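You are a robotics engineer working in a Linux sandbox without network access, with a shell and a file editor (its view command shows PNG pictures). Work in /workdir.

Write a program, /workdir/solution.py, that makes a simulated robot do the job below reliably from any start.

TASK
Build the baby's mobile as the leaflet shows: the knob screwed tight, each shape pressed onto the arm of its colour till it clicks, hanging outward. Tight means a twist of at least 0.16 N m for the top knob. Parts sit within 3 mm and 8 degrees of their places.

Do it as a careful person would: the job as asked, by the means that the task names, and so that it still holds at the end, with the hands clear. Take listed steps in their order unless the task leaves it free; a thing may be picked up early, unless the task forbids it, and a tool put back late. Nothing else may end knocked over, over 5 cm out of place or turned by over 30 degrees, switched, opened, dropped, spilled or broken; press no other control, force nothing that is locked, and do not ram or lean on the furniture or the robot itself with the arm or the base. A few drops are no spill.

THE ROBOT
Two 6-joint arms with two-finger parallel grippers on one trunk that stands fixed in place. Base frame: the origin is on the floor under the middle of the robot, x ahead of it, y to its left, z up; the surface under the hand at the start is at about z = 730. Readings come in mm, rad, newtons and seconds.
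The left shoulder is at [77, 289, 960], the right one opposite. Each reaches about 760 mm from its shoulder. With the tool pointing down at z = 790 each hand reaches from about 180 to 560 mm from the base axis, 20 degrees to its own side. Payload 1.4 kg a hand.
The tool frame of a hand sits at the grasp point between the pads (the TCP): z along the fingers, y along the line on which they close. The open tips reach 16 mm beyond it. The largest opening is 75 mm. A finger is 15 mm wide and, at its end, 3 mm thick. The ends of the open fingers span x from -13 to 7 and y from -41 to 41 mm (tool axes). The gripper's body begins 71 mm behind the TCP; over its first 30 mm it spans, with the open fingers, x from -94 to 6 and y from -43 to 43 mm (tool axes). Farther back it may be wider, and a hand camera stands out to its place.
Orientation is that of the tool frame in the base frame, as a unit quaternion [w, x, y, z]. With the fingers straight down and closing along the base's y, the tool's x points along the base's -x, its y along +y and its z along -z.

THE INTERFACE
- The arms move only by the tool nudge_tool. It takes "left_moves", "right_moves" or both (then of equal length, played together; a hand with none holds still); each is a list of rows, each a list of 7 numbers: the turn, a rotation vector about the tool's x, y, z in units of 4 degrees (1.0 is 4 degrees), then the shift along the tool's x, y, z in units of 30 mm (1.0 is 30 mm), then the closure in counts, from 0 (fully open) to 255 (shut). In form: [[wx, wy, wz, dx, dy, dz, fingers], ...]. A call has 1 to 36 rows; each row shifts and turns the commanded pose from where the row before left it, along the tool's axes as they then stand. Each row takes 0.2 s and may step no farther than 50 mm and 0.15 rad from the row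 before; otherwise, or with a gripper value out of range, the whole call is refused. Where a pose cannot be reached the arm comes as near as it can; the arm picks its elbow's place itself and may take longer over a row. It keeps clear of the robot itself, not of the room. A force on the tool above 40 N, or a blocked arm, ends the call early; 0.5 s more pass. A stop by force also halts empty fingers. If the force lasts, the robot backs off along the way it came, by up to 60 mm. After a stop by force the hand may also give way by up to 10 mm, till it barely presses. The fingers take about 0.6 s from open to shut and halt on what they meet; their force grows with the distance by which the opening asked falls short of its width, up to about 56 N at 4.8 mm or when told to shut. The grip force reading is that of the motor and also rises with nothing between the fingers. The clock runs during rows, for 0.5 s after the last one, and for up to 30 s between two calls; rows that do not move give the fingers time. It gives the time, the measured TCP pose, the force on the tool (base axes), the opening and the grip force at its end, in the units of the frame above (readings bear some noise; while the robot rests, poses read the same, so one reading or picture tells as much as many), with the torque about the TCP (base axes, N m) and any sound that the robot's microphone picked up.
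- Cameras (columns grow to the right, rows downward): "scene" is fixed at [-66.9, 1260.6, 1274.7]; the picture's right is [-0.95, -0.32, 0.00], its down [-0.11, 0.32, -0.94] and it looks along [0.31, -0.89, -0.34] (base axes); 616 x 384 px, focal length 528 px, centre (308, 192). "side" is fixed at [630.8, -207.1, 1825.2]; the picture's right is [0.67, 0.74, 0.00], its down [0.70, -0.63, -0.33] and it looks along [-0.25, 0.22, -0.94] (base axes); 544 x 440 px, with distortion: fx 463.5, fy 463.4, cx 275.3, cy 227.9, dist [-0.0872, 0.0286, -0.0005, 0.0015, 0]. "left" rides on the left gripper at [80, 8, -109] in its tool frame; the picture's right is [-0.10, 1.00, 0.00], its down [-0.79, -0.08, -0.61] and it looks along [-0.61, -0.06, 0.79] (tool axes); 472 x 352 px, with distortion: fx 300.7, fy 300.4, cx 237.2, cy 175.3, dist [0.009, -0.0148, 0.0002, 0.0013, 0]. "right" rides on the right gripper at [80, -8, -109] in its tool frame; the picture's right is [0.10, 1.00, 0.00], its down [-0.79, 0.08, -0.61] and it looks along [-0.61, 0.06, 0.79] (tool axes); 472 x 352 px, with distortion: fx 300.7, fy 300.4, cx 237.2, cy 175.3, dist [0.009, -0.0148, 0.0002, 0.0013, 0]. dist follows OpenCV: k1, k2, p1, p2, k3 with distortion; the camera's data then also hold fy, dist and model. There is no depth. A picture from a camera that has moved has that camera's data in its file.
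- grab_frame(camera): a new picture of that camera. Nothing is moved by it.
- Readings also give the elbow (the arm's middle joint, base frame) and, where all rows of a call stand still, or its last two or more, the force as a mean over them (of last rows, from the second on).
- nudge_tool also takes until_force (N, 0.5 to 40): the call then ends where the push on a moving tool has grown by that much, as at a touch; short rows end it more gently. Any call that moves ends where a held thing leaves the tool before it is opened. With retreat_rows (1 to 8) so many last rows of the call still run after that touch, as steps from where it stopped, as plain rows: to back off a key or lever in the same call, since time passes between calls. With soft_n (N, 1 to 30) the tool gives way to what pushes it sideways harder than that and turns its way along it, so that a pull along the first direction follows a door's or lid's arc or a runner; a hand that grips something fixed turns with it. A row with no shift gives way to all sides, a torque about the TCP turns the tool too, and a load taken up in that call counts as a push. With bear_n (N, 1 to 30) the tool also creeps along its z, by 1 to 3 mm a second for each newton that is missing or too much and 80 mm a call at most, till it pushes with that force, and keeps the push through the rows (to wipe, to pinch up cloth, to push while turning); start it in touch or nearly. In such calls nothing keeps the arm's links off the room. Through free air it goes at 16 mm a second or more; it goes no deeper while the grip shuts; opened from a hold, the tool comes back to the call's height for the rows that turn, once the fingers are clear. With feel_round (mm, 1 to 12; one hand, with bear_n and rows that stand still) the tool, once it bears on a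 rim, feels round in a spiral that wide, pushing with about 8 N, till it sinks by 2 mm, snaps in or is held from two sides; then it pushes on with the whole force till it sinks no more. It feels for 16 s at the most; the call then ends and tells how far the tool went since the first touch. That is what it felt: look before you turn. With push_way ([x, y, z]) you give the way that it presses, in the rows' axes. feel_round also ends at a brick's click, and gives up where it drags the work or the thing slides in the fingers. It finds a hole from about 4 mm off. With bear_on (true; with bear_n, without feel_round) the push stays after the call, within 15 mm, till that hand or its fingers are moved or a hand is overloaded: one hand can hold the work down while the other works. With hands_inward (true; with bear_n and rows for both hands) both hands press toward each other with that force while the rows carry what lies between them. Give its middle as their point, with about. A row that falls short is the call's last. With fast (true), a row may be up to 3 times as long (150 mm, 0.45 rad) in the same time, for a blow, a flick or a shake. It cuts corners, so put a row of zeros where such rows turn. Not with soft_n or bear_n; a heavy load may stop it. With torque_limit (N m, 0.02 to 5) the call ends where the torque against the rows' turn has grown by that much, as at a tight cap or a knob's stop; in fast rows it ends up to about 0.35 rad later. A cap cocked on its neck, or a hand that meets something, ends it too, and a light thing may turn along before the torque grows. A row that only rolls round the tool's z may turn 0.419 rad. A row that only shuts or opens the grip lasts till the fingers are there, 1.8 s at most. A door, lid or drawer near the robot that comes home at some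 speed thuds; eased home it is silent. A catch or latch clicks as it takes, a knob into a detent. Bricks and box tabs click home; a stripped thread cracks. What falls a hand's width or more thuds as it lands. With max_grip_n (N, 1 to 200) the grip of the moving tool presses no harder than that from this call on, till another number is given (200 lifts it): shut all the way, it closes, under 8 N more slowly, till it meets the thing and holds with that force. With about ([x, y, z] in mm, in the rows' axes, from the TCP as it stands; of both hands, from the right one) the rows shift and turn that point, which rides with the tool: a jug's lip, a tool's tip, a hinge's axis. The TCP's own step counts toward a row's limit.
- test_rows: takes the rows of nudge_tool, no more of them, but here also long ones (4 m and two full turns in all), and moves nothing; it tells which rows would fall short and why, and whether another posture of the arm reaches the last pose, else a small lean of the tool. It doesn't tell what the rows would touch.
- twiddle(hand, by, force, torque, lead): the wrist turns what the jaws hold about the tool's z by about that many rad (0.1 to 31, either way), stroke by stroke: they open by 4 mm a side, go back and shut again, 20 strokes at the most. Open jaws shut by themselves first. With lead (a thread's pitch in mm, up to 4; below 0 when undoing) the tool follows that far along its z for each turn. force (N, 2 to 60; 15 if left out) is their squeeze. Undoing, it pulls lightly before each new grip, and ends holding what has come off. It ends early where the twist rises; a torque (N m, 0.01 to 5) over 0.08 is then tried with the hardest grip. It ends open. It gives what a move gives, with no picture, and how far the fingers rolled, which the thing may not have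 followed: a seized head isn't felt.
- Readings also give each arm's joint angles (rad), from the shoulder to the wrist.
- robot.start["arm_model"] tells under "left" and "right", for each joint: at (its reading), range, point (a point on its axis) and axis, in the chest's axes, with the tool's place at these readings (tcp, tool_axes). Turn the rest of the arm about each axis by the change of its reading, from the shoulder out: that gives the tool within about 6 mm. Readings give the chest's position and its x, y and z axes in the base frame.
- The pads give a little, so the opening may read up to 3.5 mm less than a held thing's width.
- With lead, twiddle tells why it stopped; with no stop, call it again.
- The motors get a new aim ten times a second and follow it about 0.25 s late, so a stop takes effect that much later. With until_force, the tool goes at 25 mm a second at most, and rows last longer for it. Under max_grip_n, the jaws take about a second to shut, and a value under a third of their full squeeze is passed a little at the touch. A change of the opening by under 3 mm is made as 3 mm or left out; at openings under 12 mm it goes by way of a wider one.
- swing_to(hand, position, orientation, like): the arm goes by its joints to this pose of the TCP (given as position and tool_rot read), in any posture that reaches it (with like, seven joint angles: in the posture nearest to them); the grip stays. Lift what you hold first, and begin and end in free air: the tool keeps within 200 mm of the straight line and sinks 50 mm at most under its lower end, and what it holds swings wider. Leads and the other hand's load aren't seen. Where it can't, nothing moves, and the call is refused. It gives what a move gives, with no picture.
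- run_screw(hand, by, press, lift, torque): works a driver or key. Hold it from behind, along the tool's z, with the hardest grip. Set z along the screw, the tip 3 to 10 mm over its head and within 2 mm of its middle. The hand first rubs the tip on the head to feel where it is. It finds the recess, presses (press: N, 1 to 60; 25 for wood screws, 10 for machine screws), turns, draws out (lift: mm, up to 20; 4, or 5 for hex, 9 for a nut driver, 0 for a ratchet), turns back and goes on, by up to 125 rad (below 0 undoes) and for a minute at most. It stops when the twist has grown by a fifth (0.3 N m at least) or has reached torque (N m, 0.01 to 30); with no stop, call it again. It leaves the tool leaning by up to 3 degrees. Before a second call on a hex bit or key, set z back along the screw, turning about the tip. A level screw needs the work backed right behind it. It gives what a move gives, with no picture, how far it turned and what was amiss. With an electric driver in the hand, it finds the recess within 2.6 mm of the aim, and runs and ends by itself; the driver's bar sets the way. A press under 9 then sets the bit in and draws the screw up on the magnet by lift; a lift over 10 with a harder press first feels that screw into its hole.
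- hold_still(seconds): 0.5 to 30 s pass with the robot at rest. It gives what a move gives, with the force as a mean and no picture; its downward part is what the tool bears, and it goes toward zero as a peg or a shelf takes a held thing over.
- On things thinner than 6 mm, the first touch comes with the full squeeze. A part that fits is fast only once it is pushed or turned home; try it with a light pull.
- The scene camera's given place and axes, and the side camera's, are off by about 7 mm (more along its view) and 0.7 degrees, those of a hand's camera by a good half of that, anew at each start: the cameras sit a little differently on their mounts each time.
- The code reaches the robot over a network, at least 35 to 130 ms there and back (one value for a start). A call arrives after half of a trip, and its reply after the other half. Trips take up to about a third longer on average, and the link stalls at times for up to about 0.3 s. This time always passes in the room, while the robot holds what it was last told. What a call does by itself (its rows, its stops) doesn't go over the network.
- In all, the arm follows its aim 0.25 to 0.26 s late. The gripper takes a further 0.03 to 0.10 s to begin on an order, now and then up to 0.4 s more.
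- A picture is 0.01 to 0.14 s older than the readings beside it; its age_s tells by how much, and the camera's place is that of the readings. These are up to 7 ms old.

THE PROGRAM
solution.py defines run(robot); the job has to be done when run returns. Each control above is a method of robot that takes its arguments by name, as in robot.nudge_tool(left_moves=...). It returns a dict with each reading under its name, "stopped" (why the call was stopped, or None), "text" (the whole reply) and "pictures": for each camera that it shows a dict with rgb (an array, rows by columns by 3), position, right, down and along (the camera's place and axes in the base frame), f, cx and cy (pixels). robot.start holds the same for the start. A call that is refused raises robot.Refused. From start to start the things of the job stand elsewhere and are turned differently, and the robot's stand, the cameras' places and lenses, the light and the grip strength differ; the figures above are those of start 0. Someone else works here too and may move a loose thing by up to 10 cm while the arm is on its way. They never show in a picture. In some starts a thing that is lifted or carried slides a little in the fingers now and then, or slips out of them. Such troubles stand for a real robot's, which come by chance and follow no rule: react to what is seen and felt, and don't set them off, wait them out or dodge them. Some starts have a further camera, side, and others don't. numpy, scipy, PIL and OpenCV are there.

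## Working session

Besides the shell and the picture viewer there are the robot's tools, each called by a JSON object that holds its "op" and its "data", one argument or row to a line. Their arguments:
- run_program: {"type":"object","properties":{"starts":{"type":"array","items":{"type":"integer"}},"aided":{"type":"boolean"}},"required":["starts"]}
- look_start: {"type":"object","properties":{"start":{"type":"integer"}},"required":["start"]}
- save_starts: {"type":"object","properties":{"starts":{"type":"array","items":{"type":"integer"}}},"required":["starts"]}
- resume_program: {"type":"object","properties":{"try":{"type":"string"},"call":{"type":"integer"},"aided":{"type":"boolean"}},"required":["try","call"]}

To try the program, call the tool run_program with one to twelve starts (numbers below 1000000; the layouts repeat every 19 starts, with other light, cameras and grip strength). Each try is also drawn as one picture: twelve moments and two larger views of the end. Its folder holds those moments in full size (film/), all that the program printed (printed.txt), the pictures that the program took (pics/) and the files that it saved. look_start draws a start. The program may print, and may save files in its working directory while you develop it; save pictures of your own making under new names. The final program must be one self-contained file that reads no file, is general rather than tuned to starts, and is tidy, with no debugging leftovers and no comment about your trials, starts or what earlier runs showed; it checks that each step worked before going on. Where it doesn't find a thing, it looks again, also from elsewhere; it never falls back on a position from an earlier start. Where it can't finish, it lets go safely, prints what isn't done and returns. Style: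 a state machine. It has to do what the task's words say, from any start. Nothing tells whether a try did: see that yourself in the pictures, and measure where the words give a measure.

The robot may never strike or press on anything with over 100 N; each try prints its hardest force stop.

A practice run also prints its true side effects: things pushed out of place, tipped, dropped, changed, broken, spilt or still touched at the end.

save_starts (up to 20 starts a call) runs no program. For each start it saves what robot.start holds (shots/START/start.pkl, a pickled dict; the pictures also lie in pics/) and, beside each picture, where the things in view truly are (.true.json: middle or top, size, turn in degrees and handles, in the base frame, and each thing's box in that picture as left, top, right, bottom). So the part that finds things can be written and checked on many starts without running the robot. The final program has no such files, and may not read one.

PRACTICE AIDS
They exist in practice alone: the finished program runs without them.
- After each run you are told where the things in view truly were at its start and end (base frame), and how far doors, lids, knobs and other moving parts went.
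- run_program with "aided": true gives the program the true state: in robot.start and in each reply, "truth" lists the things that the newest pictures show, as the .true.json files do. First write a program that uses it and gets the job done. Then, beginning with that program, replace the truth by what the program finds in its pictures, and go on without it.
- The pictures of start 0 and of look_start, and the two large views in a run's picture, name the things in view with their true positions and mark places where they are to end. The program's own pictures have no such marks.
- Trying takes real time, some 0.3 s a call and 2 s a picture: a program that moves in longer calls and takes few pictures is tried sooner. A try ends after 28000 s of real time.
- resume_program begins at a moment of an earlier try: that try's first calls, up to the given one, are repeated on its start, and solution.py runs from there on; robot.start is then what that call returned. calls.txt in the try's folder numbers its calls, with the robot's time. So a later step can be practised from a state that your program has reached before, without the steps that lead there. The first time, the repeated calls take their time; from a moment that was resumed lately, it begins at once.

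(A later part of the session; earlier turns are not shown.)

{"op": "run_program", "data": {
  "starts": [110,111,114,115,116,117,118,119,120,121,122,123],
  "aided": true
}}

```text
start 110: the program ran to its end; ended at 336 s after 162 calls; force stops 0; side effects: none; picture: runs/055_start110/film.png
truly, at the start (base frame, mm): weighted foot middle [475.0, 24.0, 760.0], turned 87.0 degrees; mobile mast middle [320.0, 87.0, 749.0], turned 104.0 degrees; hub disc middle [738.0, 360.0, 734.0], turned -4.0 degrees; yellow and blue arm middle [468.0, 378.0, 748.0], turned -90.0 degrees; pink and teal arm middle [325.0, 460.0, 748.0], turned 79.0 degrees; orange and purple arm middle [403.0, 378.0, 748.0], turned 90.0 degrees; top knob middle [470.0, 189.0, 751.0], turned 61.0 degrees; yellow hanging star middle [489.0, -167.0, 745.0], turned 93.0 degrees; blue hanging cloud middle [383.0, -297.0, 799.0], turned 0.0 degrees; pink hanging heart middle [303.0, -128.0, 744.0], turned -104.0 degrees; teal hanging fish middle [513.0, -297.0, 800.0], turned 0.0 degrees; orange hanging sun middle [315.0, -178.0, 745.0], turned -172.0 degrees; purple hanging moon middle [575.0, -359.0, 755.0], turned -50.0 degrees; green project board middle [420.0, 88.0, 782.0], turned -90.0 degrees
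truly, at the end (base frame, mm): weighted foot middle [308.0, 84.0, 760.0], turned -90.0 degrees; mobile mast middle [308.0, 84.0, 856.0], turned 89.0 degrees; hub disc middle [738.0, 360.0, 734.0], turned -4.0 degrees; yellow and blue arm middle [468.0, 378.0, 748.0], turned -90.0 degrees; pink and teal arm middle [325.0, 460.0, 748.0], turned 79.0 degrees; orange and purple arm middle [403.0, 378.0, 748.0], turned 90.0 degrees; top knob middle [470.0, 189.0, 751.0], turned 61.0 degrees; yellow hanging star middle [489.0, -167.0, 745.0], turned 93.0 degrees; blue hanging cloud middle [383.0, -297.0, 799.0], turned 0.0 degrees; pink hanging heart middle [303.0, -128.0, 744.0], turned -104.0 degrees; teal hanging fish middle [513.0, -297.0, 800.0], turned 0.0 degrees; orange hanging sun middle [315.0, -178.0, 745.0], turned -172.0 degrees; purple hanging moon middle [575.0, -359.0, 755.0], turned -50.0 degrees; green project board middle [420.0, 88.0, 782.0], turned -90.0 degrees; baby mobile leaflet middle [741.0, 60.0, 863.0], turned -100.0 degrees; toddler t-shirt middle [558.0, 738.0, 765.0], its own corners (two of the hem, then the upper outer ends) [[465.0, 714.0, 734.0], [558.0, 708.0, 731.0], [634.0, 673.0, 733.0], [526.0, 833.0, 731.0]], the middle of its top edge [649.0, 779.0, 739.0], 22% lying open
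[146 282s] choose (disc): no grasp in reach
[150 300s] choose (disc): no grasp in reach
[154 313s] choose (disc): no grasp in reach
[158 325s] choose (disc): no grasp in reach
[162 336s] choose (disc): no grasp in reach
calls 162 clock 336 real 503 cpu 94

start 111: the program ran to its end; ended at 1634 s after 872 calls; force stops 0; side effects: none; picture: runs/055_start111/film.png
truly, at the start (base frame, mm): weighted foot middle [419.0, -164.0, 760.0], turned -115.0 degrees; mobile mast middle [271.0, -89.0, 749.0], turned 104.0 degrees; hub disc middle [522.0, -28.0, 743.0], turned 176.0 degrees; yellow and blue arm middle [504.0, 327.0, 748.0], turned 30.0 degrees; pink and teal arm middle [287.0, 202.0, 748.0], turned -89.0 degrees; orange and purple arm middle [352.0, 291.0, 748.0], turned 85.0 degrees; top knob middle [425.0, 54.0, 751.0], turned 16.0 degrees; yellow hanging star middle [427.0, -528.0, 745.0], turned 3.0 degrees; blue hanging cloud middle [338.0, -473.0, 799.0], turned 1.0 degrees; pink hanging heart middle [234.0, -262.0, 745.0], turned -128.0 degrees; teal hanging fish middle [468.0, -471.0, 800.0], turned 1.0 degrees; orange hanging sun middle [280.0, -452.0, 745.0], turned 43.0 degrees; purple hanging moon middle [493.0, -364.0, 755.0], turned 111.0 degrees; green project board middle [371.0, -87.0, 782.0], turned -89.0 degrees; baby mobile leaflet middle [689.0, -32.0, 863.0], turned -87.0 degrees
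truly, at the end (base frame, mm): weighted foot middle [359.0, 40.0, 760.0], turned -72.0 degrees; mobile mast middle [359.0, 40.0, 856.0], turned -16.0 degrees; hub disc middle [359.0, 40.0, 915.0], turned -139.0 degrees; yellow and blue arm middle [359.0, 40.0, 928.0], turned -19.0 degrees; pink and teal arm middle [359.0, 40.0, 938.0], turned 40.0 degrees; orange and purple arm middle [359.0, 40.0, 948.0], turned 100.0 degrees; top knob middle [359.0, 40.0, 961.0], turned -52.0 degrees; yellow hanging star middle [464.0, 3.0, 897.0], turned -23.0 degrees; blue hanging cloud middle [253.0, 78.0, 903.0], turned -22.0 degrees; pink hanging heart middle [445.0, 112.0, 907.0], turned 36.0 degrees; teal hanging fish middle [273.0, -32.0, 913.0], turned 37.0 degrees; orange hanging sun middle [339.0, 150.0, 915.0], turned 101.0 degrees; purple hanging moon middle [373.0, -71.0, 915.0], turned 97.0 degrees; toddler t-shirt middle [508.0, 538.0, 765.0], its own corners (two of the hem, then the upper outer ends) [[415.0, 514.0, 734.0], [508.0, 508.0, 731.0], [584.0, 473.0, 733.0], [476.0, 633.0, 731.0]], the middle of its top edge [599.0, 579.0, 739.0], 22% lying open; green project board middle [371.0, -87.0, 782.0], turned -89.0 degrees
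[872 1634s] The mobile is built.
calls 872 clock 1634 real 2942 cpu 196

start 114: the program ran to its end; ended at 1725 s after 893 calls; force stops 0; side effects: none; picture: runs/055_start114/film.png
truly, at the start (base frame, mm): weighted foot middle [526.0, -32.0, 760.0], turned 119.0 degrees; mobile mast middle [321.0, 73.0, 749.0], turned 115.0 degrees; hub disc middle [568.0, 287.0, 743.0], turned 164.0 degrees; yellow and blue arm middle [479.0, 359.0, 748.0], turned -92.0 degrees; pink and teal arm middle [354.0, 442.0, 748.0], turned 92.0 degrees; orange and purple arm middle [414.0, 360.0, 748.0], turned 88.0 degrees; top knob middle [543.0, 172.0, 751.0], turned -19.0 degrees; yellow hanging star middle [555.0, -188.0, 745.0], turned -141.0 degrees; blue hanging cloud middle [370.0, -313.0, 799.0], turned -2.0 degrees; pink hanging heart middle [280.0, -216.0, 744.0], turned 178.0 degrees; teal hanging fish middle [500.0, -318.0, 800.0], turned -2.0 degrees; orange hanging sun middle [285.0, -321.0, 745.0], turned -6.0 degrees; purple hanging moon middle [419.0, -409.0, 752.0], turned -92.0 degrees; green project board middle [421.0, 70.0, 782.0], turned -92.0 degrees
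truly, at the end (base frame, mm): weighted foot middle [327.0, 39.0, 760.0], turned -33.0 degrees; mobile mast middle [327.0, 39.0, 856.0], turned 23.0 degrees; hub disc middle [327.0, 39.0, 915.0], turned -99.0 degrees; yellow and blue arm middle [327.0, 39.0, 928.0], turned -99.0 degrees; pink and teal arm middle [327.0, 39.0, 938.0], turned -39.0 degrees; orange and purple arm middle [327.0, 39.0, 948.0], turned 21.0 degrees; top knob middle [327.0, 39.0, 961.0], turned 62.0 degrees; yellow hanging star middle [309.0, -71.0, 897.0], turned -101.0 degrees; blue hanging cloud middle [345.0, 150.0, 903.0], turned -99.0 degrees; pink hanging heart middle [413.0, -32.0, 907.0], turned -41.0 degrees; teal hanging fish middle [240.0, 110.0, 913.0], turned -41.0 degrees; orange hanging sun middle [432.0, 78.0, 915.0], turned 17.0 degrees; purple hanging moon middle [220.0, 4.0, 915.0], turned 23.0 degrees
[193 364s] pick (yellow/blue arm): it has been moved
[893 1724s] The mobile is built.
calls 893 clock 1724 real 2936 cpu 230

start 115: the program ran to its end; ended at 1812 s after 953 calls; force stops 0; side effects: none; picture: runs/055_start115/film.png
truly, at the start (base frame, mm): weighted foot middle [438.0, 8.0, 760.0], turned -85.0 degrees; mobile mast middle [317.0, 2.0, 749.0], turned 95.0 degrees; hub disc middle [568.0, 239.0, 743.0], turned -95.0 degrees; yellow and blue arm middle [470.0, 290.0, 748.0], turned -91.0 degrees; pink and teal arm middle [340.0, 292.0, 748.0], turned -91.0 degrees; orange and purple arm middle [405.0, 291.0, 748.0], turned 89.0 degrees; top knob middle [573.0, 16.0, 751.0], turned 159.0 degrees; yellow hanging star middle [577.0, -229.0, 741.0], turned -11.0 degrees; blue hanging cloud middle [373.0, -383.0, 799.0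], turned -1.0 degrees; pink hanging heart middle [286.0, -241.0, 744.0], turned -174.0 degrees; teal hanging fish middle [503.0, -385.0, 800.0], turned -1.0 degrees; orange hanging sun middle [338.0, -460.0, 740.0], turned 141.0 degrees; purple hanging moon middle [445.0, -276.0, 755.0], turned -27.0 degrees; green project board middle [417.0, 1.0, 782.0], turned -91.0 degrees
truly, at the end (base frame, mm): weighted foot middle [316.0, 57.0, 760.0], turned -53.0 degrees; mobile mast middle [316.0, 57.0, 856.0], turned 122.0 degrees; hub disc middle [316.0, 57.0, 915.0], turned -119.0 degrees; yellow and blue arm middle [316.0, 57.0, 928.0], turned 1.0 degrees; pink and teal arm middle [316.0, 57.0, 938.0], turned 60.0 degrees; orange and purple arm middle [316.0, 57.0, 948.0], turned 120.0 degrees; top knob middle [316.0, 57.0, 961.0], turned 143.0 degrees; yellow hanging star middle [428.0, 58.0, 897.0], turned -3.0 degrees; blue hanging cloud middle [204.0, 56.0, 903.0], turned 0.0 degrees; pink hanging heart middle [372.0, 154.0, 907.0], turned 56.0 degrees; teal hanging fish middle [260.0, -40.0, 913.0], turned 58.0 degrees; orange hanging sun middle [260.0, 154.0, 915.0], turned 118.0 degrees; purple hanging moon middle [367.0, -43.0, 915.0], turned 121.0 degrees
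[953 1812s] The mobile is built.
calls 953 clock 1812 real 3159 cpu 232

start 116: the program ran to its end; ended at 1793 s after 936 calls; force stops 0; side effects: none; picture: runs/055_start116/film.png
truly, at the start (base frame, mm): weighted foot middle [429.0, -216.0, 760.0], turned 179.0 degrees; mobile mast middle [325.0, -85.0, 749.0], turned 91.0 degrees; hub disc middle [550.0, 130.0, 743.0], turned -90.0 degrees; yellow and blue arm middle [475.0, 205.0, 748.0], turned -90.0 degrees; pink and teal arm middle [345.0, 205.0, 748.0], turned -90.0 degrees; orange and purple arm middle [410.0, 205.0, 748.0], turned 90.0 degrees; top knob middle [618.0, 170.0, 742.0], turned 69.0 degrees; yellow hanging star middle [601.0, -426.0, 741.0], turned -56.0 degrees; blue hanging cloud middle [385.0, -470.0, 799.0], turned 0.0 degrees; pink hanging heart middle [366.0, -535.0, 740.0], turned -108.0 degrees; teal hanging fish middle [515.0, -471.0, 800.0], turned 0.0 degrees; orange hanging sun middle [292.0, -345.0, 745.0], turned -119.0 degrees; purple hanging moon middle [605.0, -299.0, 753.0], turned 0.0 degrees; green project board middle [425.0, -85.0, 782.0], turned -90.0 degrees
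truly, at the end (base frame, mm): weighted foot middle [312.0, 4.0, 760.0], turned 133.0 degrees; mobile mast middle [312.0, 4.0, 856.0], turned -171.0 degrees; hub disc middle [312.0, 4.0, 915.0], turned 128.0 degrees; yellow and blue arm middle [312.0, 4.0, 928.0], turned -113.0 degrees; pink and teal arm middle [312.0, 4.0, 938.0], turned -53.0 degrees; orange and purple arm middle [312.0, 4.0, 948.0], turned 7.0 degrees; top knob middle [312.0, 4.0, 961.0], turned -42.0 degrees; yellow hanging star middle [267.0, -99.0, 897.0], turned -115.0 degrees; blue hanging cloud middle [356.0, 107.0, 903.0], turned -112.0 degrees; pink hanging heart middle [379.0, -86.0, 907.0], turned -56.0 degrees; teal hanging fish middle [245.0, 93.0, 913.0], turned -55.0 degrees; orange hanging sun middle [423.0, 17.0, 915.0], turned 6.0 degrees; purple hanging moon middle [200.0, -4.0, 915.0], turned 5.0 degrees; toddler t-shirt middle [558.0, 538.0, 765.0], its own corners (two of the hem, then the upper outer ends) [[465.0, 514.0, 734.0], [558.0, 508.0, 731.0], [634.0, 473.0, 733.0], [526.0, 633.0, 731.0]], the middle of its top edge [649.0, 579.0, 739.0], 22% lying open; green project board middle [425.0, -85.0, 782.0], turned -90.0 degrees
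[771 1453s] carry (star): the left hand was stopped: stopped in row 1 (right hand): the held thing left the tool; the commanded pose is now the measured one
[936 1793s] The mobile is built.
calls 936 clock 1793 real 3122 cpu 249

start 117: the program ran to its end; ended at 1706 s after 942 calls; force stops 0; side effects: none; picture: runs/055_start117/film.png
truly, at the start (base frame, mm): weighted foot middle [527.0, 101.0, 760.0], turned -84.0 degrees; mobile mast middle [327.0, 118.0, 749.0], turned 117.0 degrees; hub disc middle [582.0, 327.0, 743.0], turned -23.0 degrees; yellow and blue arm middle [475.0, 409.0, 748.0], turned -90.0 degrees; pink and teal arm middle [305.0, 448.0, 748.0], turned -80.0 degrees; orange and purple arm middle [410.0, 409.0, 748.0], turned 90.0 degrees; top knob middle [461.0, 230.0, 751.0], turned 28.0 degrees; yellow hanging star middle [570.0, -85.0, 745.0], turned -121.0 degrees; blue hanging cloud middle [390.0, -267.0, 799.0], turned 0.0 degrees; pink hanging heart middle [303.0, -203.0, 745.0], turned -116.0 degrees; teal hanging fish middle [520.0, -266.0, 800.0], turned 0.0 degrees; orange hanging sun middle [357.0, -107.0, 745.0], turned 84.0 degrees; purple hanging moon middle [592.0, -168.0, 755.0], turned 3.0 degrees; green project board middle [427.0, 119.0, 782.0], turned -90.0 degrees; baby mobile leaflet middle [760.0, 84.0, 863.0], turned -89.0 degrees
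truly, at the end (base frame, mm): weighted foot middle [316.0, 78.0, 760.0], turned -89.0 degrees; mobile mast middle [316.0, 78.0, 856.0], turned 86.0 degrees; hub disc middle [317.0, 78.0, 915.0], turned 145.0 degrees; yellow and blue arm middle [317.0, 78.0, 928.0], turned -35.0 degrees; pink and teal arm middle [316.0, 78.0, 938.0], turned 25.0 degrees; orange and purple arm middle [317.0, 78.0, 948.0], turned 85.0 degrees; top knob middle [316.0, 78.0, 961.0], turned 178.0 degrees; yellow hanging star middle [408.0, 13.0, 897.0], turned -38.0 degrees; blue hanging cloud middle [225.0, 142.0, 903.0], turned -33.0 degrees; pink hanging heart middle [418.0, 125.0, 907.0], turned 23.0 degrees; teal hanging fish middle [215.0, 31.0, 913.0], turned 21.0 degrees; orange hanging sun middle [327.0, 189.0, 915.0], turned 83.0 degrees; purple hanging moon middle [301.0, -33.0, 915.0], turned 84.0 degrees; green project board middle [427.0, 119.0, 782.0], turned -90.0 degrees
[942 1706s] The mobile is built.
calls 942 clock 1706 real 2938 cpu 196

start 118: the program ran to its end; ended at 1810 s after 915 calls; force stops 0; side effects: none; picture: runs/055_start118/film.png
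truly, at the start (base frame, mm): weighted foot middle [457.0, -15.0, 760.0], turned -92.0 degrees; mobile mast middle [317.0, -11.0, 749.0], turned 100.0 degrees; hub disc middle [569.0, -17.0, 743.0], turned 174.0 degrees; yellow and blue arm middle [582.0, 394.0, 748.0], turned -60.0 degrees; pink and teal arm middle [347.0, 278.0, 748.0], turned -92.0 degrees; orange and purple arm middle [412.0, 276.0, 748.0], turned 88.0 degrees; top knob middle [576.0, 167.0, 751.0], turned 37.0 degrees; yellow hanging star middle [417.0, -333.0, 745.0], turned -167.0 degrees; blue hanging cloud middle [365.0, -398.0, 799.0], turned -2.0 degrees; pink hanging heart middle [343.0, -215.0, 744.0], turned 125.0 degrees; teal hanging fish middle [495.0, -402.0, 800.0], turned -2.0 degrees; orange hanging sun middle [317.0, -327.0, 745.0], turned -17.0 degrees; purple hanging moon middle [602.0, -318.0, 751.0], turned -48.0 degrees; green project board middle [417.0, -14.0, 782.0], turned -92.0 degrees
truly, at the end (base frame, mm): weighted foot middle [319.0, 59.0, 760.0], turned -75.0 degrees; mobile mast middle [319.0, 59.0, 856.0], turned 161.0 degrees; hub disc middle [319.0, 59.0, 915.0], turned -140.0 degrees; yellow and blue arm middle [319.0, 59.0, 928.0], turned -80.0 degrees; pink and teal arm middle [319.0, 59.0, 938.0], turned -20.0 degrees; orange and purple arm middle [319.0, 59.0, 948.0], turned 39.0 degrees; top knob middle [319.0, 59.0, 961.0], turned 27.0 degrees; yellow hanging star middle [338.0, -51.0, 897.0], turned -84.0 degrees; blue hanging cloud middle [300.0, 170.0, 903.0], turned -82.0 degrees; pink hanging heart middle [424.0, 21.0, 907.0], turned -22.0 degrees; teal hanging fish middle [214.0, 98.0, 913.0], turned -21.0 degrees; orange hanging sun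 middle [406.0, 130.0, 915.0], turned 37.0 degrees; purple hanging moon middle [229.0, -8.0, 915.0], turned 38.0 degrees
[632 1205s] pick (moon): the moon isn't where it was
[915 1810s] The mobile is built.
calls 915 clock 1810 real 3185 cpu 270

start 119: the program ran to its end; ended at 1721 s after 936 calls; force stops 0; side effects: none; picture: runs/055_start119/film.png
truly, at the start (base frame, mm): weighted foot middle [386.0, -7.0, 760.0], turned -31.0 degrees; mobile mast middle [272.0, -1.0, 749.0], turned 95.0 degrees; hub disc middle [458.0, 168.0, 743.0], turned 107.0 degrees; yellow and blue arm middle [418.0, 392.0, 748.0], turned -88.0 degrees; pink and teal arm middle [283.0, 290.0, 748.0], turned -88.0 degrees; orange and purple arm middle [348.0, 291.0, 748.0], turned 92.0 degrees; top knob middle [614.0, 331.0, 742.0], turned -170.0 degrees; yellow hanging star middle [553.0, -326.0, 741.0], turned -45.0 degrees; blue hanging cloud middle [344.0, -384.0, 799.0], turned 2.0 degrees; pink hanging heart middle [335.0, -465.0, 741.0], turned -53.0 degrees; teal hanging fish middle [474.0, -380.0, 800.0], turned 2.0 degrees; orange hanging sun middle [274.0, -406.0, 745.0], turned -1.0 degrees; purple hanging moon middle [524.0, 19.0, 755.0], turned 9.0 degrees; green project board middle [372.0, 2.0, 782.0], turned -88.0 degrees
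truly, at the end (base frame, mm): weighted foot middle [307.0, 44.0, 760.0], turned 135.0 degrees; mobile mast middle [307.0, 44.0, 856.0], turned -170.0 degrees; hub disc middle [306.0, 44.0, 915.0], turned -111.0 degrees; yellow and blue arm middle [307.0, 44.0, 928.0], turned -52.0 degrees; pink and teal arm middle [307.0, 44.0, 938.0], turned 8.0 degrees; orange and purple arm middle [307.0, 44.0, 948.0], turned 68.0 degrees; top knob middle [307.0, 44.0, 961.0], turned -108.0 degrees; yellow hanging star middle [376.0, -44.0, 897.0], turned -52.0 degrees; blue hanging cloud middle [237.0, 132.0, 903.0], turned -50.0 degrees; pink hanging heart middle [418.0, 59.0, 907.0], turned 4.0 degrees; teal hanging fish middle [196.0, 28.0, 913.0], turned 7.0 degrees; orange hanging sun middle [348.0, 148.0, 915.0], turned 68.0 degrees; purple hanging moon middle [261.0, -58.0, 915.0], turned 68.0 degrees
[157 278s] release (mast): the left hand was stopped: row 2 (row 2: the arm would meet the robot's body; short by 3.0 mm and 0.0 rad)
[238 413s] pick (pink/teal arm): the pink/teal arm isn't where it was
[936 1720s] The mobile is built.
calls 936 clock 1720 real 2942 cpu 231

start 120: the program ran to its end; ended at 1901 s after 967 calls; force stops 0; side effects: none; picture: runs/055_start120/film.png
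truly, at the start (base frame, mm): weighted foot middle [380.0, -246.0, 760.0], turned 98.0 degrees; mobile mast middle [275.0, -135.0, 749.0], turned 91.0 degrees; hub disc middle [609.0, 217.0, 734.0], turned -63.0 degrees; yellow and blue arm middle [423.0, 90.0, 748.0], turned -83.0 degrees; pink and teal arm middle [295.0, 155.0, 748.0], turned -90.0 degrees; orange and purple arm middle [360.0, 155.0, 748.0], turned 90.0 degrees; top knob middle [525.0, 145.0, 751.0], turned 122.0 degrees; yellow hanging star middle [537.0, -162.0, 741.0], turned 3.0 degrees; blue hanging cloud middle [336.0, -520.0, 799.0], turned 0.0 degrees; pink hanging heart middle [309.0, -579.0, 740.0], turned 93.0 degrees; teal hanging fish middle [466.0, -520.0, 800.0], turned 0.0 degrees; orange hanging sun middle [244.0, -473.0, 744.0], turned 180.0 degrees; purple hanging moon middle [569.0, -439.0, 752.0], turned 0.0 degrees; green project board middle [375.0, -135.0, 782.0], turned -90.0 degrees
truly, at the end (base frame, mm): weighted foot middle [301.0, -40.0, 760.0], turned -139.0 degrees; mobile mast middle [301.0, -40.0, 856.0], turned -83.0 degrees; hub disc middle [301.0, -40.0, 915.0], turned -25.0 degrees; yellow and blue arm middle [301.0, -40.0, 928.0], turned -25.0 degrees; pink and teal arm middle [301.0, -40.0, 938.0], turned 35.0 degrees; orange and purple arm middle [301.0, -40.0, 948.0], turned 95.0 degrees; top knob middle [301.0, -40.0, 961.0], turned 157.0 degrees; yellow hanging star middle [403.0, -87.0, 897.0], turned -27.0 degrees; blue hanging cloud middle [199.0, 7.0, 903.0], turned -26.0 degrees; pink hanging heart middle [393.0, 24.0, 907.0], turned 33.0 degrees; teal hanging fish middle [210.0, -105.0, 913.0], turned 36.0 degrees; orange hanging sun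 middle [292.0, 72.0, 915.0], turned 93.0 degrees; purple hanging moon middle [305.0, -152.0, 915.0], turned 94.0 degrees; toddler t-shirt middle [508.0, 488.0, 765.0], its own corners (two of the hem, then the upper outer ends) [[415.0, 464.0, 734.0], [508.0, 458.0, 731.0], [584.0, 423.0, 733.0], [476.0, 584.0, 731.0]], the middle of its top edge [599.0, 529.0, 739.0], 22% lying open; green project board middle [375.0, -135.0, 782.0], turned -90.0 degrees
[69 145s] lay (mast): the right hand rests on something
[543 1034s] carry (star): the right hand was stopped: stopped in row 4 (right hand): the held thing left the tool; the commanded pose is now the measured one
[673 1300s] pick (moon): the fingers are 0 mm apart, not 19
[838 1649s] carry (sun): the right hand was stopped: stopped in row 18 (right hand): the held thing left the tool; the commanded pose is now the measured one
[860 1688s] carry (sun): the right hand was stopped: stopped in row 12 (right hand): the held thing left the tool; the commanded pose is now the measured one
[967 1901s] The mobile is built.
calls 967 clock 1901 real 3226 cpu 256

start 121: the program ran to its end; ended at 1847 s after 949 calls; force stops 0; side effects: none; picture: runs/055_start121/film.png
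truly, at the start (base frame, mm): weighted foot middle [545.0, 31.0, 760.0], turned 78.0 degrees; mobile mast middle [327.0, 6.0, 749.0], turned 123.0 degrees; hub disc middle [534.0, 183.0, 743.0], turned -6.0 degrees; yellow and blue arm middle [470.0, 299.0, 748.0], turned -89.0 degrees; pink and teal arm middle [316.0, 303.0, 748.0], turned -88.0 degrees; orange and purple arm middle [405.0, 298.0, 748.0], turned 91.0 degrees; top knob middle [569.0, 369.0, 751.0], turned 158.0 degrees; yellow hanging star middle [461.0, -357.0, 745.0], turned 5.0 degrees; blue hanging cloud middle [396.0, -378.0, 799.0], turned 1.0 degrees; pink hanging heart middle [298.0, -252.0, 744.0], turned -137.0 degrees; teal hanging fish middle [526.0, -375.0, 800.0], turned 1.0 degrees; orange hanging sun middle [423.0, -303.0, 745.0], turned -32.0 degrees; purple hanging moon middle [606.0, -371.0, 755.0], turned -25.0 degrees; green project board middle [427.0, 8.0, 782.0], turned -89.0 degrees
truly, at the end (base frame, mm): weighted foot middle [329.0, 60.0, 760.0], turned 12.0 degrees; mobile mast middle [329.0, 60.0, 856.0], turned 128.0 degrees; hub disc middle [328.0, 61.0, 915.0], turned -53.0 degrees; yellow and blue arm middle [328.0, 61.0, 928.0], turned 127.0 degrees; pink and teal arm middle [329.0, 60.0, 938.0], turned -173.0 degrees; orange and purple arm middle [329.0, 60.0, 948.0], turned -113.0 degrees; top knob middle [329.0, 60.0, 961.0], turned 112.0 degrees; yellow hanging star middle [262.0, 150.0, 897.0], turned 125.0 degrees; blue hanging cloud middle [395.0, -29.0, 903.0], turned 128.0 degrees; pink hanging heart middle [218.0, 47.0, 907.0], turned -175.0 degrees; teal hanging fish middle [440.0, 73.0, 913.0], turned -178.0 degrees; orange hanging sun middle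 [284.0, -43.0, 915.0], turned -117.0 degrees; purple hanging moon middle [378.0, 161.0, 916.0], turned -115.0 degrees
[875 1681s] stroke (knob): the left hand was stopped: row 1 (row 1: the arm can't take that pose from this posture; short by 0.0 mm and 0.052 rad)
[890 1719s] stroke (knob): the left hand was stopped: row 1 (row 1: the arm can't take that pose from this posture; short by 0.0 mm and 0.07 rad)
[905 1757s] stroke (knob): the left hand was stopped: row 1 (row 1: the arm can't take that pose from this posture; short by 0.0 mm and 0.052 rad)
[949 1847s] The mobile is built.
calls 949 clock 1847 real 3154 cpu 254

start 122: the program ran to its end; ended at 1781 s after 954 calls; force stops 0; side effects: none; picture: runs/055_start122/film.png
truly, at the start (base frame, mm): weighted foot middle [527.0, -192.0, 760.0], turned -85.0 degrees; mobile mast middle [316.0, -145.0, 749.0], turned 117.0 degrees; hub disc middle [522.0, -20.0, 743.0], turned 139.0 degrees; yellow and blue arm middle [476.0, 212.0, 748.0], turned -98.0 degrees; pink and teal arm middle [344.0, 144.0, 748.0], turned -92.0 degrees; orange and purple arm middle [409.0, 142.0, 748.0], turned 88.0 degrees; top knob middle [452.0, -50.0, 751.0], turned -5.0 degrees; yellow hanging star middle [449.0, -411.0, 745.0], turned 89.0 degrees; blue hanging cloud middle [366.0, -532.0, 799.0], turned -2.0 degrees; pink hanging heart middle [276.0, -469.0, 744.0], turned 178.0 degrees; teal hanging fish middle [496.0, -535.0, 800.0], turned -2.0 degrees; orange hanging sun middle [265.0, -328.0, 741.0], turned 178.0 degrees; purple hanging moon middle [555.0, -371.0, 755.0], turned 5.0 degrees; green project board middle [416.0, -148.0, 782.0], turned -92.0 degrees
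truly, at the end (base frame, mm): weighted foot middle [310.0, 62.0, 760.0], turned 78.0 degrees; mobile mast middle [310.0, 62.0, 856.0], turned -166.0 degrees; hub disc middle [310.0, 62.0, 915.0], turned -107.0 degrees; yellow and blue arm middle [310.0, 62.0, 928.0], turned 72.0 degrees; pink and teal arm middle [310.0, 62.0, 938.0], turned 132.0 degrees; orange and purple arm middle [310.0, 62.0, 948.0], turned -168.0 degrees; top knob middle [310.0, 62.0, 961.0], turned 82.0 degrees; yellow hanging star middle [345.0, 168.0, 897.0], turned 72.0 degrees; blue hanging cloud middle [275.0, -44.0, 903.0], turned 71.0 degrees; pink hanging heart middle [235.0, 145.0, 907.0], turned 132.0 degrees; teal hanging fish middle [385.0, -21.0, 913.0], turned 130.0 degrees; orange hanging sun middle [201.0, 38.0, 915.0], turned -166.0 degrees; purple hanging moon middle [417.0, 80.0, 917.0], turned -170.0 degrees; green project board middle [416.0, -147.0, 782.0], turned -92.0 degrees; toddler t-shirt middle [558.0, 488.0, 765.0], its own corners (two of the hem, then the upper outer ends) [[465.0, 464.0, 734.0], [558.0, 458.0, 731.0], [634.0, 423.0, 733.0], [526.0, 583.0, 731.0]], the middle of its top edge [649.0, 529.0, 739.0], 22% lying open
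[67 121s] carry (pink/teal arm): the left hand was stopped: stopped in row 11 (left hand): the held thing left the tool; the commanded pose is now the measured one
[751 1388s] The moon sits home, though no click was heard.
[954 1781s] The mobile is built.
calls 954 clock 1781 real 3123 cpu 198

start 123: the program ran to its end; ended at 2322 s after 1244 calls; force stops 1, the hardest at 56 N; side effects: none; picture: runs/055_start123/film.png
truly, at the start (base frame, mm): weighted foot middle [385.0, -182.0, 760.0], turned 91.0 degrees; mobile mast middle [265.0, -69.0, 749.0], turned 95.0 degrees; hub disc middle [509.0, 248.0, 743.0], turned -53.0 degrees; yellow and blue arm middle [432.0, 264.0, 748.0], turned -96.0 degrees; pink and teal arm middle [290.0, 220.0, 748.0], turned -91.0 degrees; orange and purple arm middle [355.0, 219.0, 748.0], turned 89.0 degrees; top knob middle [447.0, 49.0, 751.0], turned 117.0 degrees; yellow hanging star middle [509.0, -141.0, 740.0], turned -172.0 degrees; blue hanging cloud middle [319.0, -455.0, 799.0], turned -1.0 degrees; pink hanging heart middle [264.0, -372.0, 744.0], turned 92.0 degrees; teal hanging fish middle [449.0, -458.0, 800.0], turned -1.0 degrees; orange hanging sun middle [217.0, -298.0, 742.0], turned 179.0 degrees; purple hanging moon middle [463.0, -7.0, 755.0], turned 6.0 degrees; green project board middle [365.0, -71.0, 782.0], turned -91.0 degrees; toddler t-shirt middle [508.0, 538.0, 765.0], its own corners (two of the hem, then the upper outer ends) [[415.0, 514.0, 734.0], [508.0, 508.0, 731.0], [584.0, 473.0, 733.0], [476.0, 633.0, 731.0]], the middle of its top edge [599.0, 579.0, 739.0], 22% lying open; baby mobile leaflet middle [688.0, -132.0, 863.0], turned -92.0 degrees
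truly, at the end (base frame, mm): weighted foot middle [297.0, 144.0, 760.0], turned -89.0 degrees; mobile mast middle [297.0, 144.0, 856.0], turned -33.0 degrees; hub disc middle [297.0, 144.0, 915.0], turned 146.0 degrees; yellow and blue arm middle [297.0, 144.0, 928.0], turned -35.0 degrees; pink and teal arm middle [297.0, 144.0, 938.0], turned 25.0 degrees; orange and purple arm middle [297.0, 144.0, 948.0], turned 85.0 degrees; top knob middle [297.0, 144.0, 961.0], turned -43.0 degrees; yellow hanging star middle [388.0, 80.0, 897.0], turned -37.0 degrees; blue hanging cloud middle [205.0, 209.0, 903.0], turned -36.0 degrees; pink hanging heart middle [398.0, 191.0, 907.0], turned 22.0 degrees; teal hanging fish middle [195.0, 98.0, 913.0], turned 21.0 degrees; orange hanging sun middle [307.0, 256.0, 915.0], turned 82.0 degrees; purple hanging moon middle [281.0, 33.0, 916.0], turned 84.0 degrees; toddler t-shirt middle [508.0, 538.0, 765.0], its own corners (two of the hem, then the upper outer ends) [[415.0, 514.0, 734.0], [508.0, 508.0, 731.0], [584.0, 473.0, 733.0], [476.0, 633.0, 731.0]], the middle of its top edge [599.0, 579.0, 739.0], 22% lying open; green project board middle [365.0, -71.0, 782.0], turned -91.0 degrees
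[528 1004s] carry (cloud): it doesn't sit in the hand as it should
[585 1125s] carry (cloud): it doesn't sit in the hand as it should
[843 1531s] hang_on (moon): it doesn't go onto its seat
[1038 1916s] pick (heart): the right hand was stopped: stopped in row 1 (right hand): the force on the tool passed its limit at 56 N (the readings are from after the stop); the commanded pose is now the measured one
[1244 2322s] The mobile is built.
calls 1244 clock 2322 real 3876 cpu 319
```

```bash
cd /workdir; python3 dev/z3.py 55 2>&1 | tail -15; grep -n "moon" runs/055_start122/log.txt | grep -n "==" | head -20
```

```text
runs/055_start110 snaps 0
runs/055_start122 moon [751 1388s] seated [ 0.2  -0.02  0.45 -0.22  0.4  -4.62] [-0.07 -1.26] 0.2055173170439048
runs/055_start122 snaps 5
65 0.11 0.29 [0.33 0.36 0.37 0.4  0.5  0.51] [-1.86 -0.14 -0.14 -0.08]
2:33:[47 79s] == LOCATE moon real 94 cpu 13
4:35:[49 84s] == CHOOSE moon real 99 cpu 13
35:621:[644 1179s] == PICK moon real 2114 cpu 130 right cost 4.2 w 49 [ 516. -110.] lean 20/20
39:634:[658 1212s] == CARRY moon real 2143 cpu 131
41:636:[660 1218s] == LAY moon real 2149 cpu 132 right cost 1.2 w 49 [ 516. -110.] lean 20/21
43:640:[666 1227s] == CHOOSE moon real 2161 cpu 133
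49:665:[695 1287s] == PICK moon real 2270 cpu 141 right cost 2.3 w 18 seat lean 60/30
53:678:[709 1311s] == CARRY moon real 2295 cpu 142
55:680:[713 1328s] == HANG_ON moon real 2322 cpu 143
65:702:[731 1351s] == PRESS moon real 2361 cpu 146
66:718:[747 1385s] == RELEASE moon real 2468 cpu 146
67:719:[749 1388s] == VERIFY moon real 2471 cpu 146
71:724:[751 1388s] == CHOOSE moon real 2473 cpu 146
```

```bash
cd /workdir && ./ff 055_start122 695 752 look 230 | grep -v "settle" | cut -c1-250 | head -70
```

```text
--- 055_start122 695-752
[695] look#695 left board:0.97/5 orange:0.99/4 pink:0.89/1 yellow:0.96/0 foot:0.89/7 sun:0.91/0 cloud:0.81/0 fish:0.89/1 star:0.77/0 knob:0.91/0 heart:0.87/0 moon:0.82/0 mast:0.77/0 disc:1.00/0
[695] == CHOOSE foot
[695] == PICK moon right cost 2.3 w 18 seat lean 60/30
[698] look#698 right moon:0.85/4 leaflet:0.79/6 foot:0.87/1 mast:0.84/5
[700] look#700 right moon:0.86/1 leaflet:0.60/2 foot:0.90/3 mast:0.97/2
[706] at grasp [-0.56 0.08 -0.03] [ 0.7 -0.7 1.4]
[707] gripped 17.0 18.0
[709] look#709 right moon:0.83/1 leaflet:0.65/3 foot:0.82/1 mast:0.73/0
[709] lifted 17.0 [-0.02 -0.2 -0.53 0.76 -1.11 0.25]
[709] == CARRY moon
[713] look#713 right fish:0.86/4 moon:0.78/2 yellow:0.96/5 board:1.00/4 orange:0.87/1 pink:0.83/0 foot:1.00/1
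[713] == HANG_ON moon
[715] look#715 left leaflet:0.97/1 board:0.99/6 yellow:0.98/3 orange:0.88/2 moon:0.94/1 knob:0.94/1
[718] look#718 right fish:0.89/2 moon:0.76/2 yellow:0.91/4 board:1.00/4 orange:0.75/1 pink:0.92/0
[719] look#719 left leaflet:0.99/4 board:0.97/2 yellow:0.97/0 orange:0.94/0 moon:0.95/2 knob:0.91/0
[719] fit [ 0.01 0.05 14.99 -0.56 0.36 -0.03] 0.10 [4.5 6.2 1.2] mast [322.6 65.6] [-0.08 -0.22]
[723] look#723 right fish:0.82/2 moon:0.80/1 orange:0.89/4 yellow:0.95/2 board:1.00/0 pink:0.96/0
[724] look#724 left leaflet:0.96/0 board:0.98/0 yellow:0.98/2 orange:0.94/0 moon:0.98/1 knob:1.00/0
[724] fit [ 0.71 -0.27 13.47 -0.23 0.22 -0.06] 0.10 [ 0.1 0.6 -0.7] mast [322.65 65.65] [-0.07 -0.23]
[727] look#727 right fish:0.86/0 moon:0.77/0 orange:0.78/4 yellow:0.91/2 board:1.00/1 pink:0.93/0
[728] look#728 left leaflet:0.93/0 board:0.97/0 yellow:0.98/1 orange:0.88/0 moon:0.96/0 knob:0.95/1
[728] fit [ 0.23 0.2 14.01 -0.08 0.03 -0.06] 0.10 [2.1 3.1 0.3] mast [322.68 65.68] [-0.08 -0.24]
[729] peck 0 [ 0.3 0.06 3.87 -1.29 0.45 -0.12] [-1.2 -3.7 -1.2]
[730] look#730 right fish:0.84/0 moon:0.85/1 yellow:0.93/1 orange:0.81/0 board:1.00/2 pink:0.90/0
[731] look#731 left leaflet:0.92/0 board:0.97/0 yellow:0.97/1 orange:0.94/0 moon:0.99/1 knob:0.74/0
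[731] fit [ 0.13 -0.28 4.74 -1.38 0.75 0.07] 0.10 [-1.2 -3.7 -1.2] mast [322.65 65.88] [-0.02 -0.33]
[731] == PRESS moon
[732] press 8 False [-1.89 -0.88 -0.06 -0.94 0.22 0.05] [-1. -2.59 7.92] [310, 61, 760], 50.0, 0 [313, 61, 856], 166.0, 1)
[733] press 12 False [-3.46 0.1 -1.44 -1.33 0.29 0.42] [ 0.29 0.27 16.55] [310, 62, 760], 50.0, 0 [313, 61, 856], 166.0, 2)
[734] press 16 False [-4.04 0.69 -3.55 -1.53 0.65 1.2 ] [ 0.02 -1.8 20.61] [310, 62, 760], 50.0, 0 [314, 61, 856], 167.0, 2)
[735] press 16 False [-0.93 2.02 -4.3 -1.4 1.89 1.75] [-0.24 -2.96 13.33] [310, 62, 760], 50.0, 0 [315, 61, 856], 168.0, 3)
[736] press 16 False [-6.9 1.56 -5.16 -0.21 0.19 2.9 ] [ 2.68 0.16 25.66] [310, 62, 760], 50.0, 0 [313, 61, 856], 169.0, 2)
[737] press 16 False [-4.01 0.62 -4.1 1.16 0.91 2.35] [ 0.98 -0.32 20.77] [310, 62, 760], 50.0, 0 [314, 60, 856], 168.0, 2)
[738] press 16 False [-3.62 6.92 -4.65 -2.36 1.29 2.46] [ 1.96 -3.03 19.07] [310, 62, 760], 50.0, 0 [315, 63, 856], 168.0, 3)
[739] press 22 False [-5. 1.23 -7.77 -0.95 1.51 3.36] [ 2.18 1.66 25.84] [310, 62, 760], 50.0, 0 [314, 60, 856], 169.0, 3)
[740] press 22 False [-2. 3.96 -8.2 -1.4 2.37 2.89] [ 0.33 -2.06 19.36] [310, 62, 760], 50.0, 0 [316, 61, 856], 169.0, 4)
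[741] press 22 False [ -8.08 2.22 -11.45 -0.38 0.87 3.75] [ 4.51 0.82 27.97] [310, 62, 760], 50.0, 0 [313, 60, 856], 169.0, 2)
[742] press 22 False [-5.89 0.7 -8.82 0.54 1.43 3.19] [ 1.99 0.73 25.57] [310, 62, 760], 50.0, 0 [314, 60, 856], 169.0, 3)
[743] press 22 False [ -4.79 6.8 -10.05 -2.95 1.78 2.8 ] [ 3. -3.45 23.69] [310, 62, 760], 49.0, 0 [315, 63, 856], 168.0, 3)
[744] press 28 False [ -6.51 1.66 -13.62 -1.37 1.77 3.27] [ 2.33 0.35 29.17] [310, 62, 760], 49.0, 0 [314, 60, 856], 169.0, 3)
[745] press 28 False [ -3.98 3.28 -13.9 -1.64 3.23 2.74] [ 0.72 -1.99 22.95] [310, 62, 760], 49.0, 0 [316, 61, 856], 168.0, 4)
[746] press 28 False [ -9.42 3.97 -14.58 -0.44 1.66 3.78] [ 5.31 2.48 37.44] [310, 62, 760], 49.0, 0 [314, 61, 856], 169.0, 3)
[747] == RELEASE moon
[749] == VERIFY moon
[750] look#750 right orange:0.78/1 board:1.00/5 moon:0.67/8 fish:0.92/6 yellow:0.96/6 pink:0.83/1 foot:0.69/0
[751] look#751 left leaflet:0.97/2 board:0.92/1 yellow:0.96/2 moon:0.68/6 orange:0.94/0 knob:0.95/0
[751] seated [ 0.2 -0.02 0.45 -0.22 0.4 -4.62] [-0.07 -1.26] 0.2055173170439048
[751] The moon sits home, though no click was heard.
[751] == CHOOSE moon
[751] == TURN knob
```

```bash
cd /workdir && dev/r.sh dev/y1.py 055_start110 146 disc 5 2>&1 | cut -c1-220; dev/r.sh dev/show.py 055_start122 2 2.5 "729,730,750,751" None >/dev/null 2>&1
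```

```text
pose [[0.63, -0.78, 0.02, 754.42], [0.78, 0.63, 0.01, 360.6], [-0.02, 0.01, 1.0, 730.71]] middle [755. 361. 735.] site [320.  80. 739.] foot [322.  82. 739.]
left 5184 reach 172 164 finite 24
   -2.9 731 52 True 49.0 0.02 inf [-2.6 21.5 49.7] [ 6.3 22.9 51.1] 0.03
   -7.6 940 52 True 59.0 0.36 1.2 [-5.4  7.1 55.8] [-7.3  7.5 57.2] 0.37
   -7.6 1156 52 True 59.0 0.02 inf [-5.5 -6.1 47.8] [ 1.6 -5.4 49.5] 0.05
   -8.0 724 52 True 59.0 0.45 1.1 [-5.7 19.9 57.7] [-7.7 21.6 59.1] 0.46
   -8.5 508 52 True 59.0 0.39 1.1 [-6.2 23.8 56.3] [-8.2 19.8 57.7] 0.4
right 5184 reach 0 0 finite 0
```

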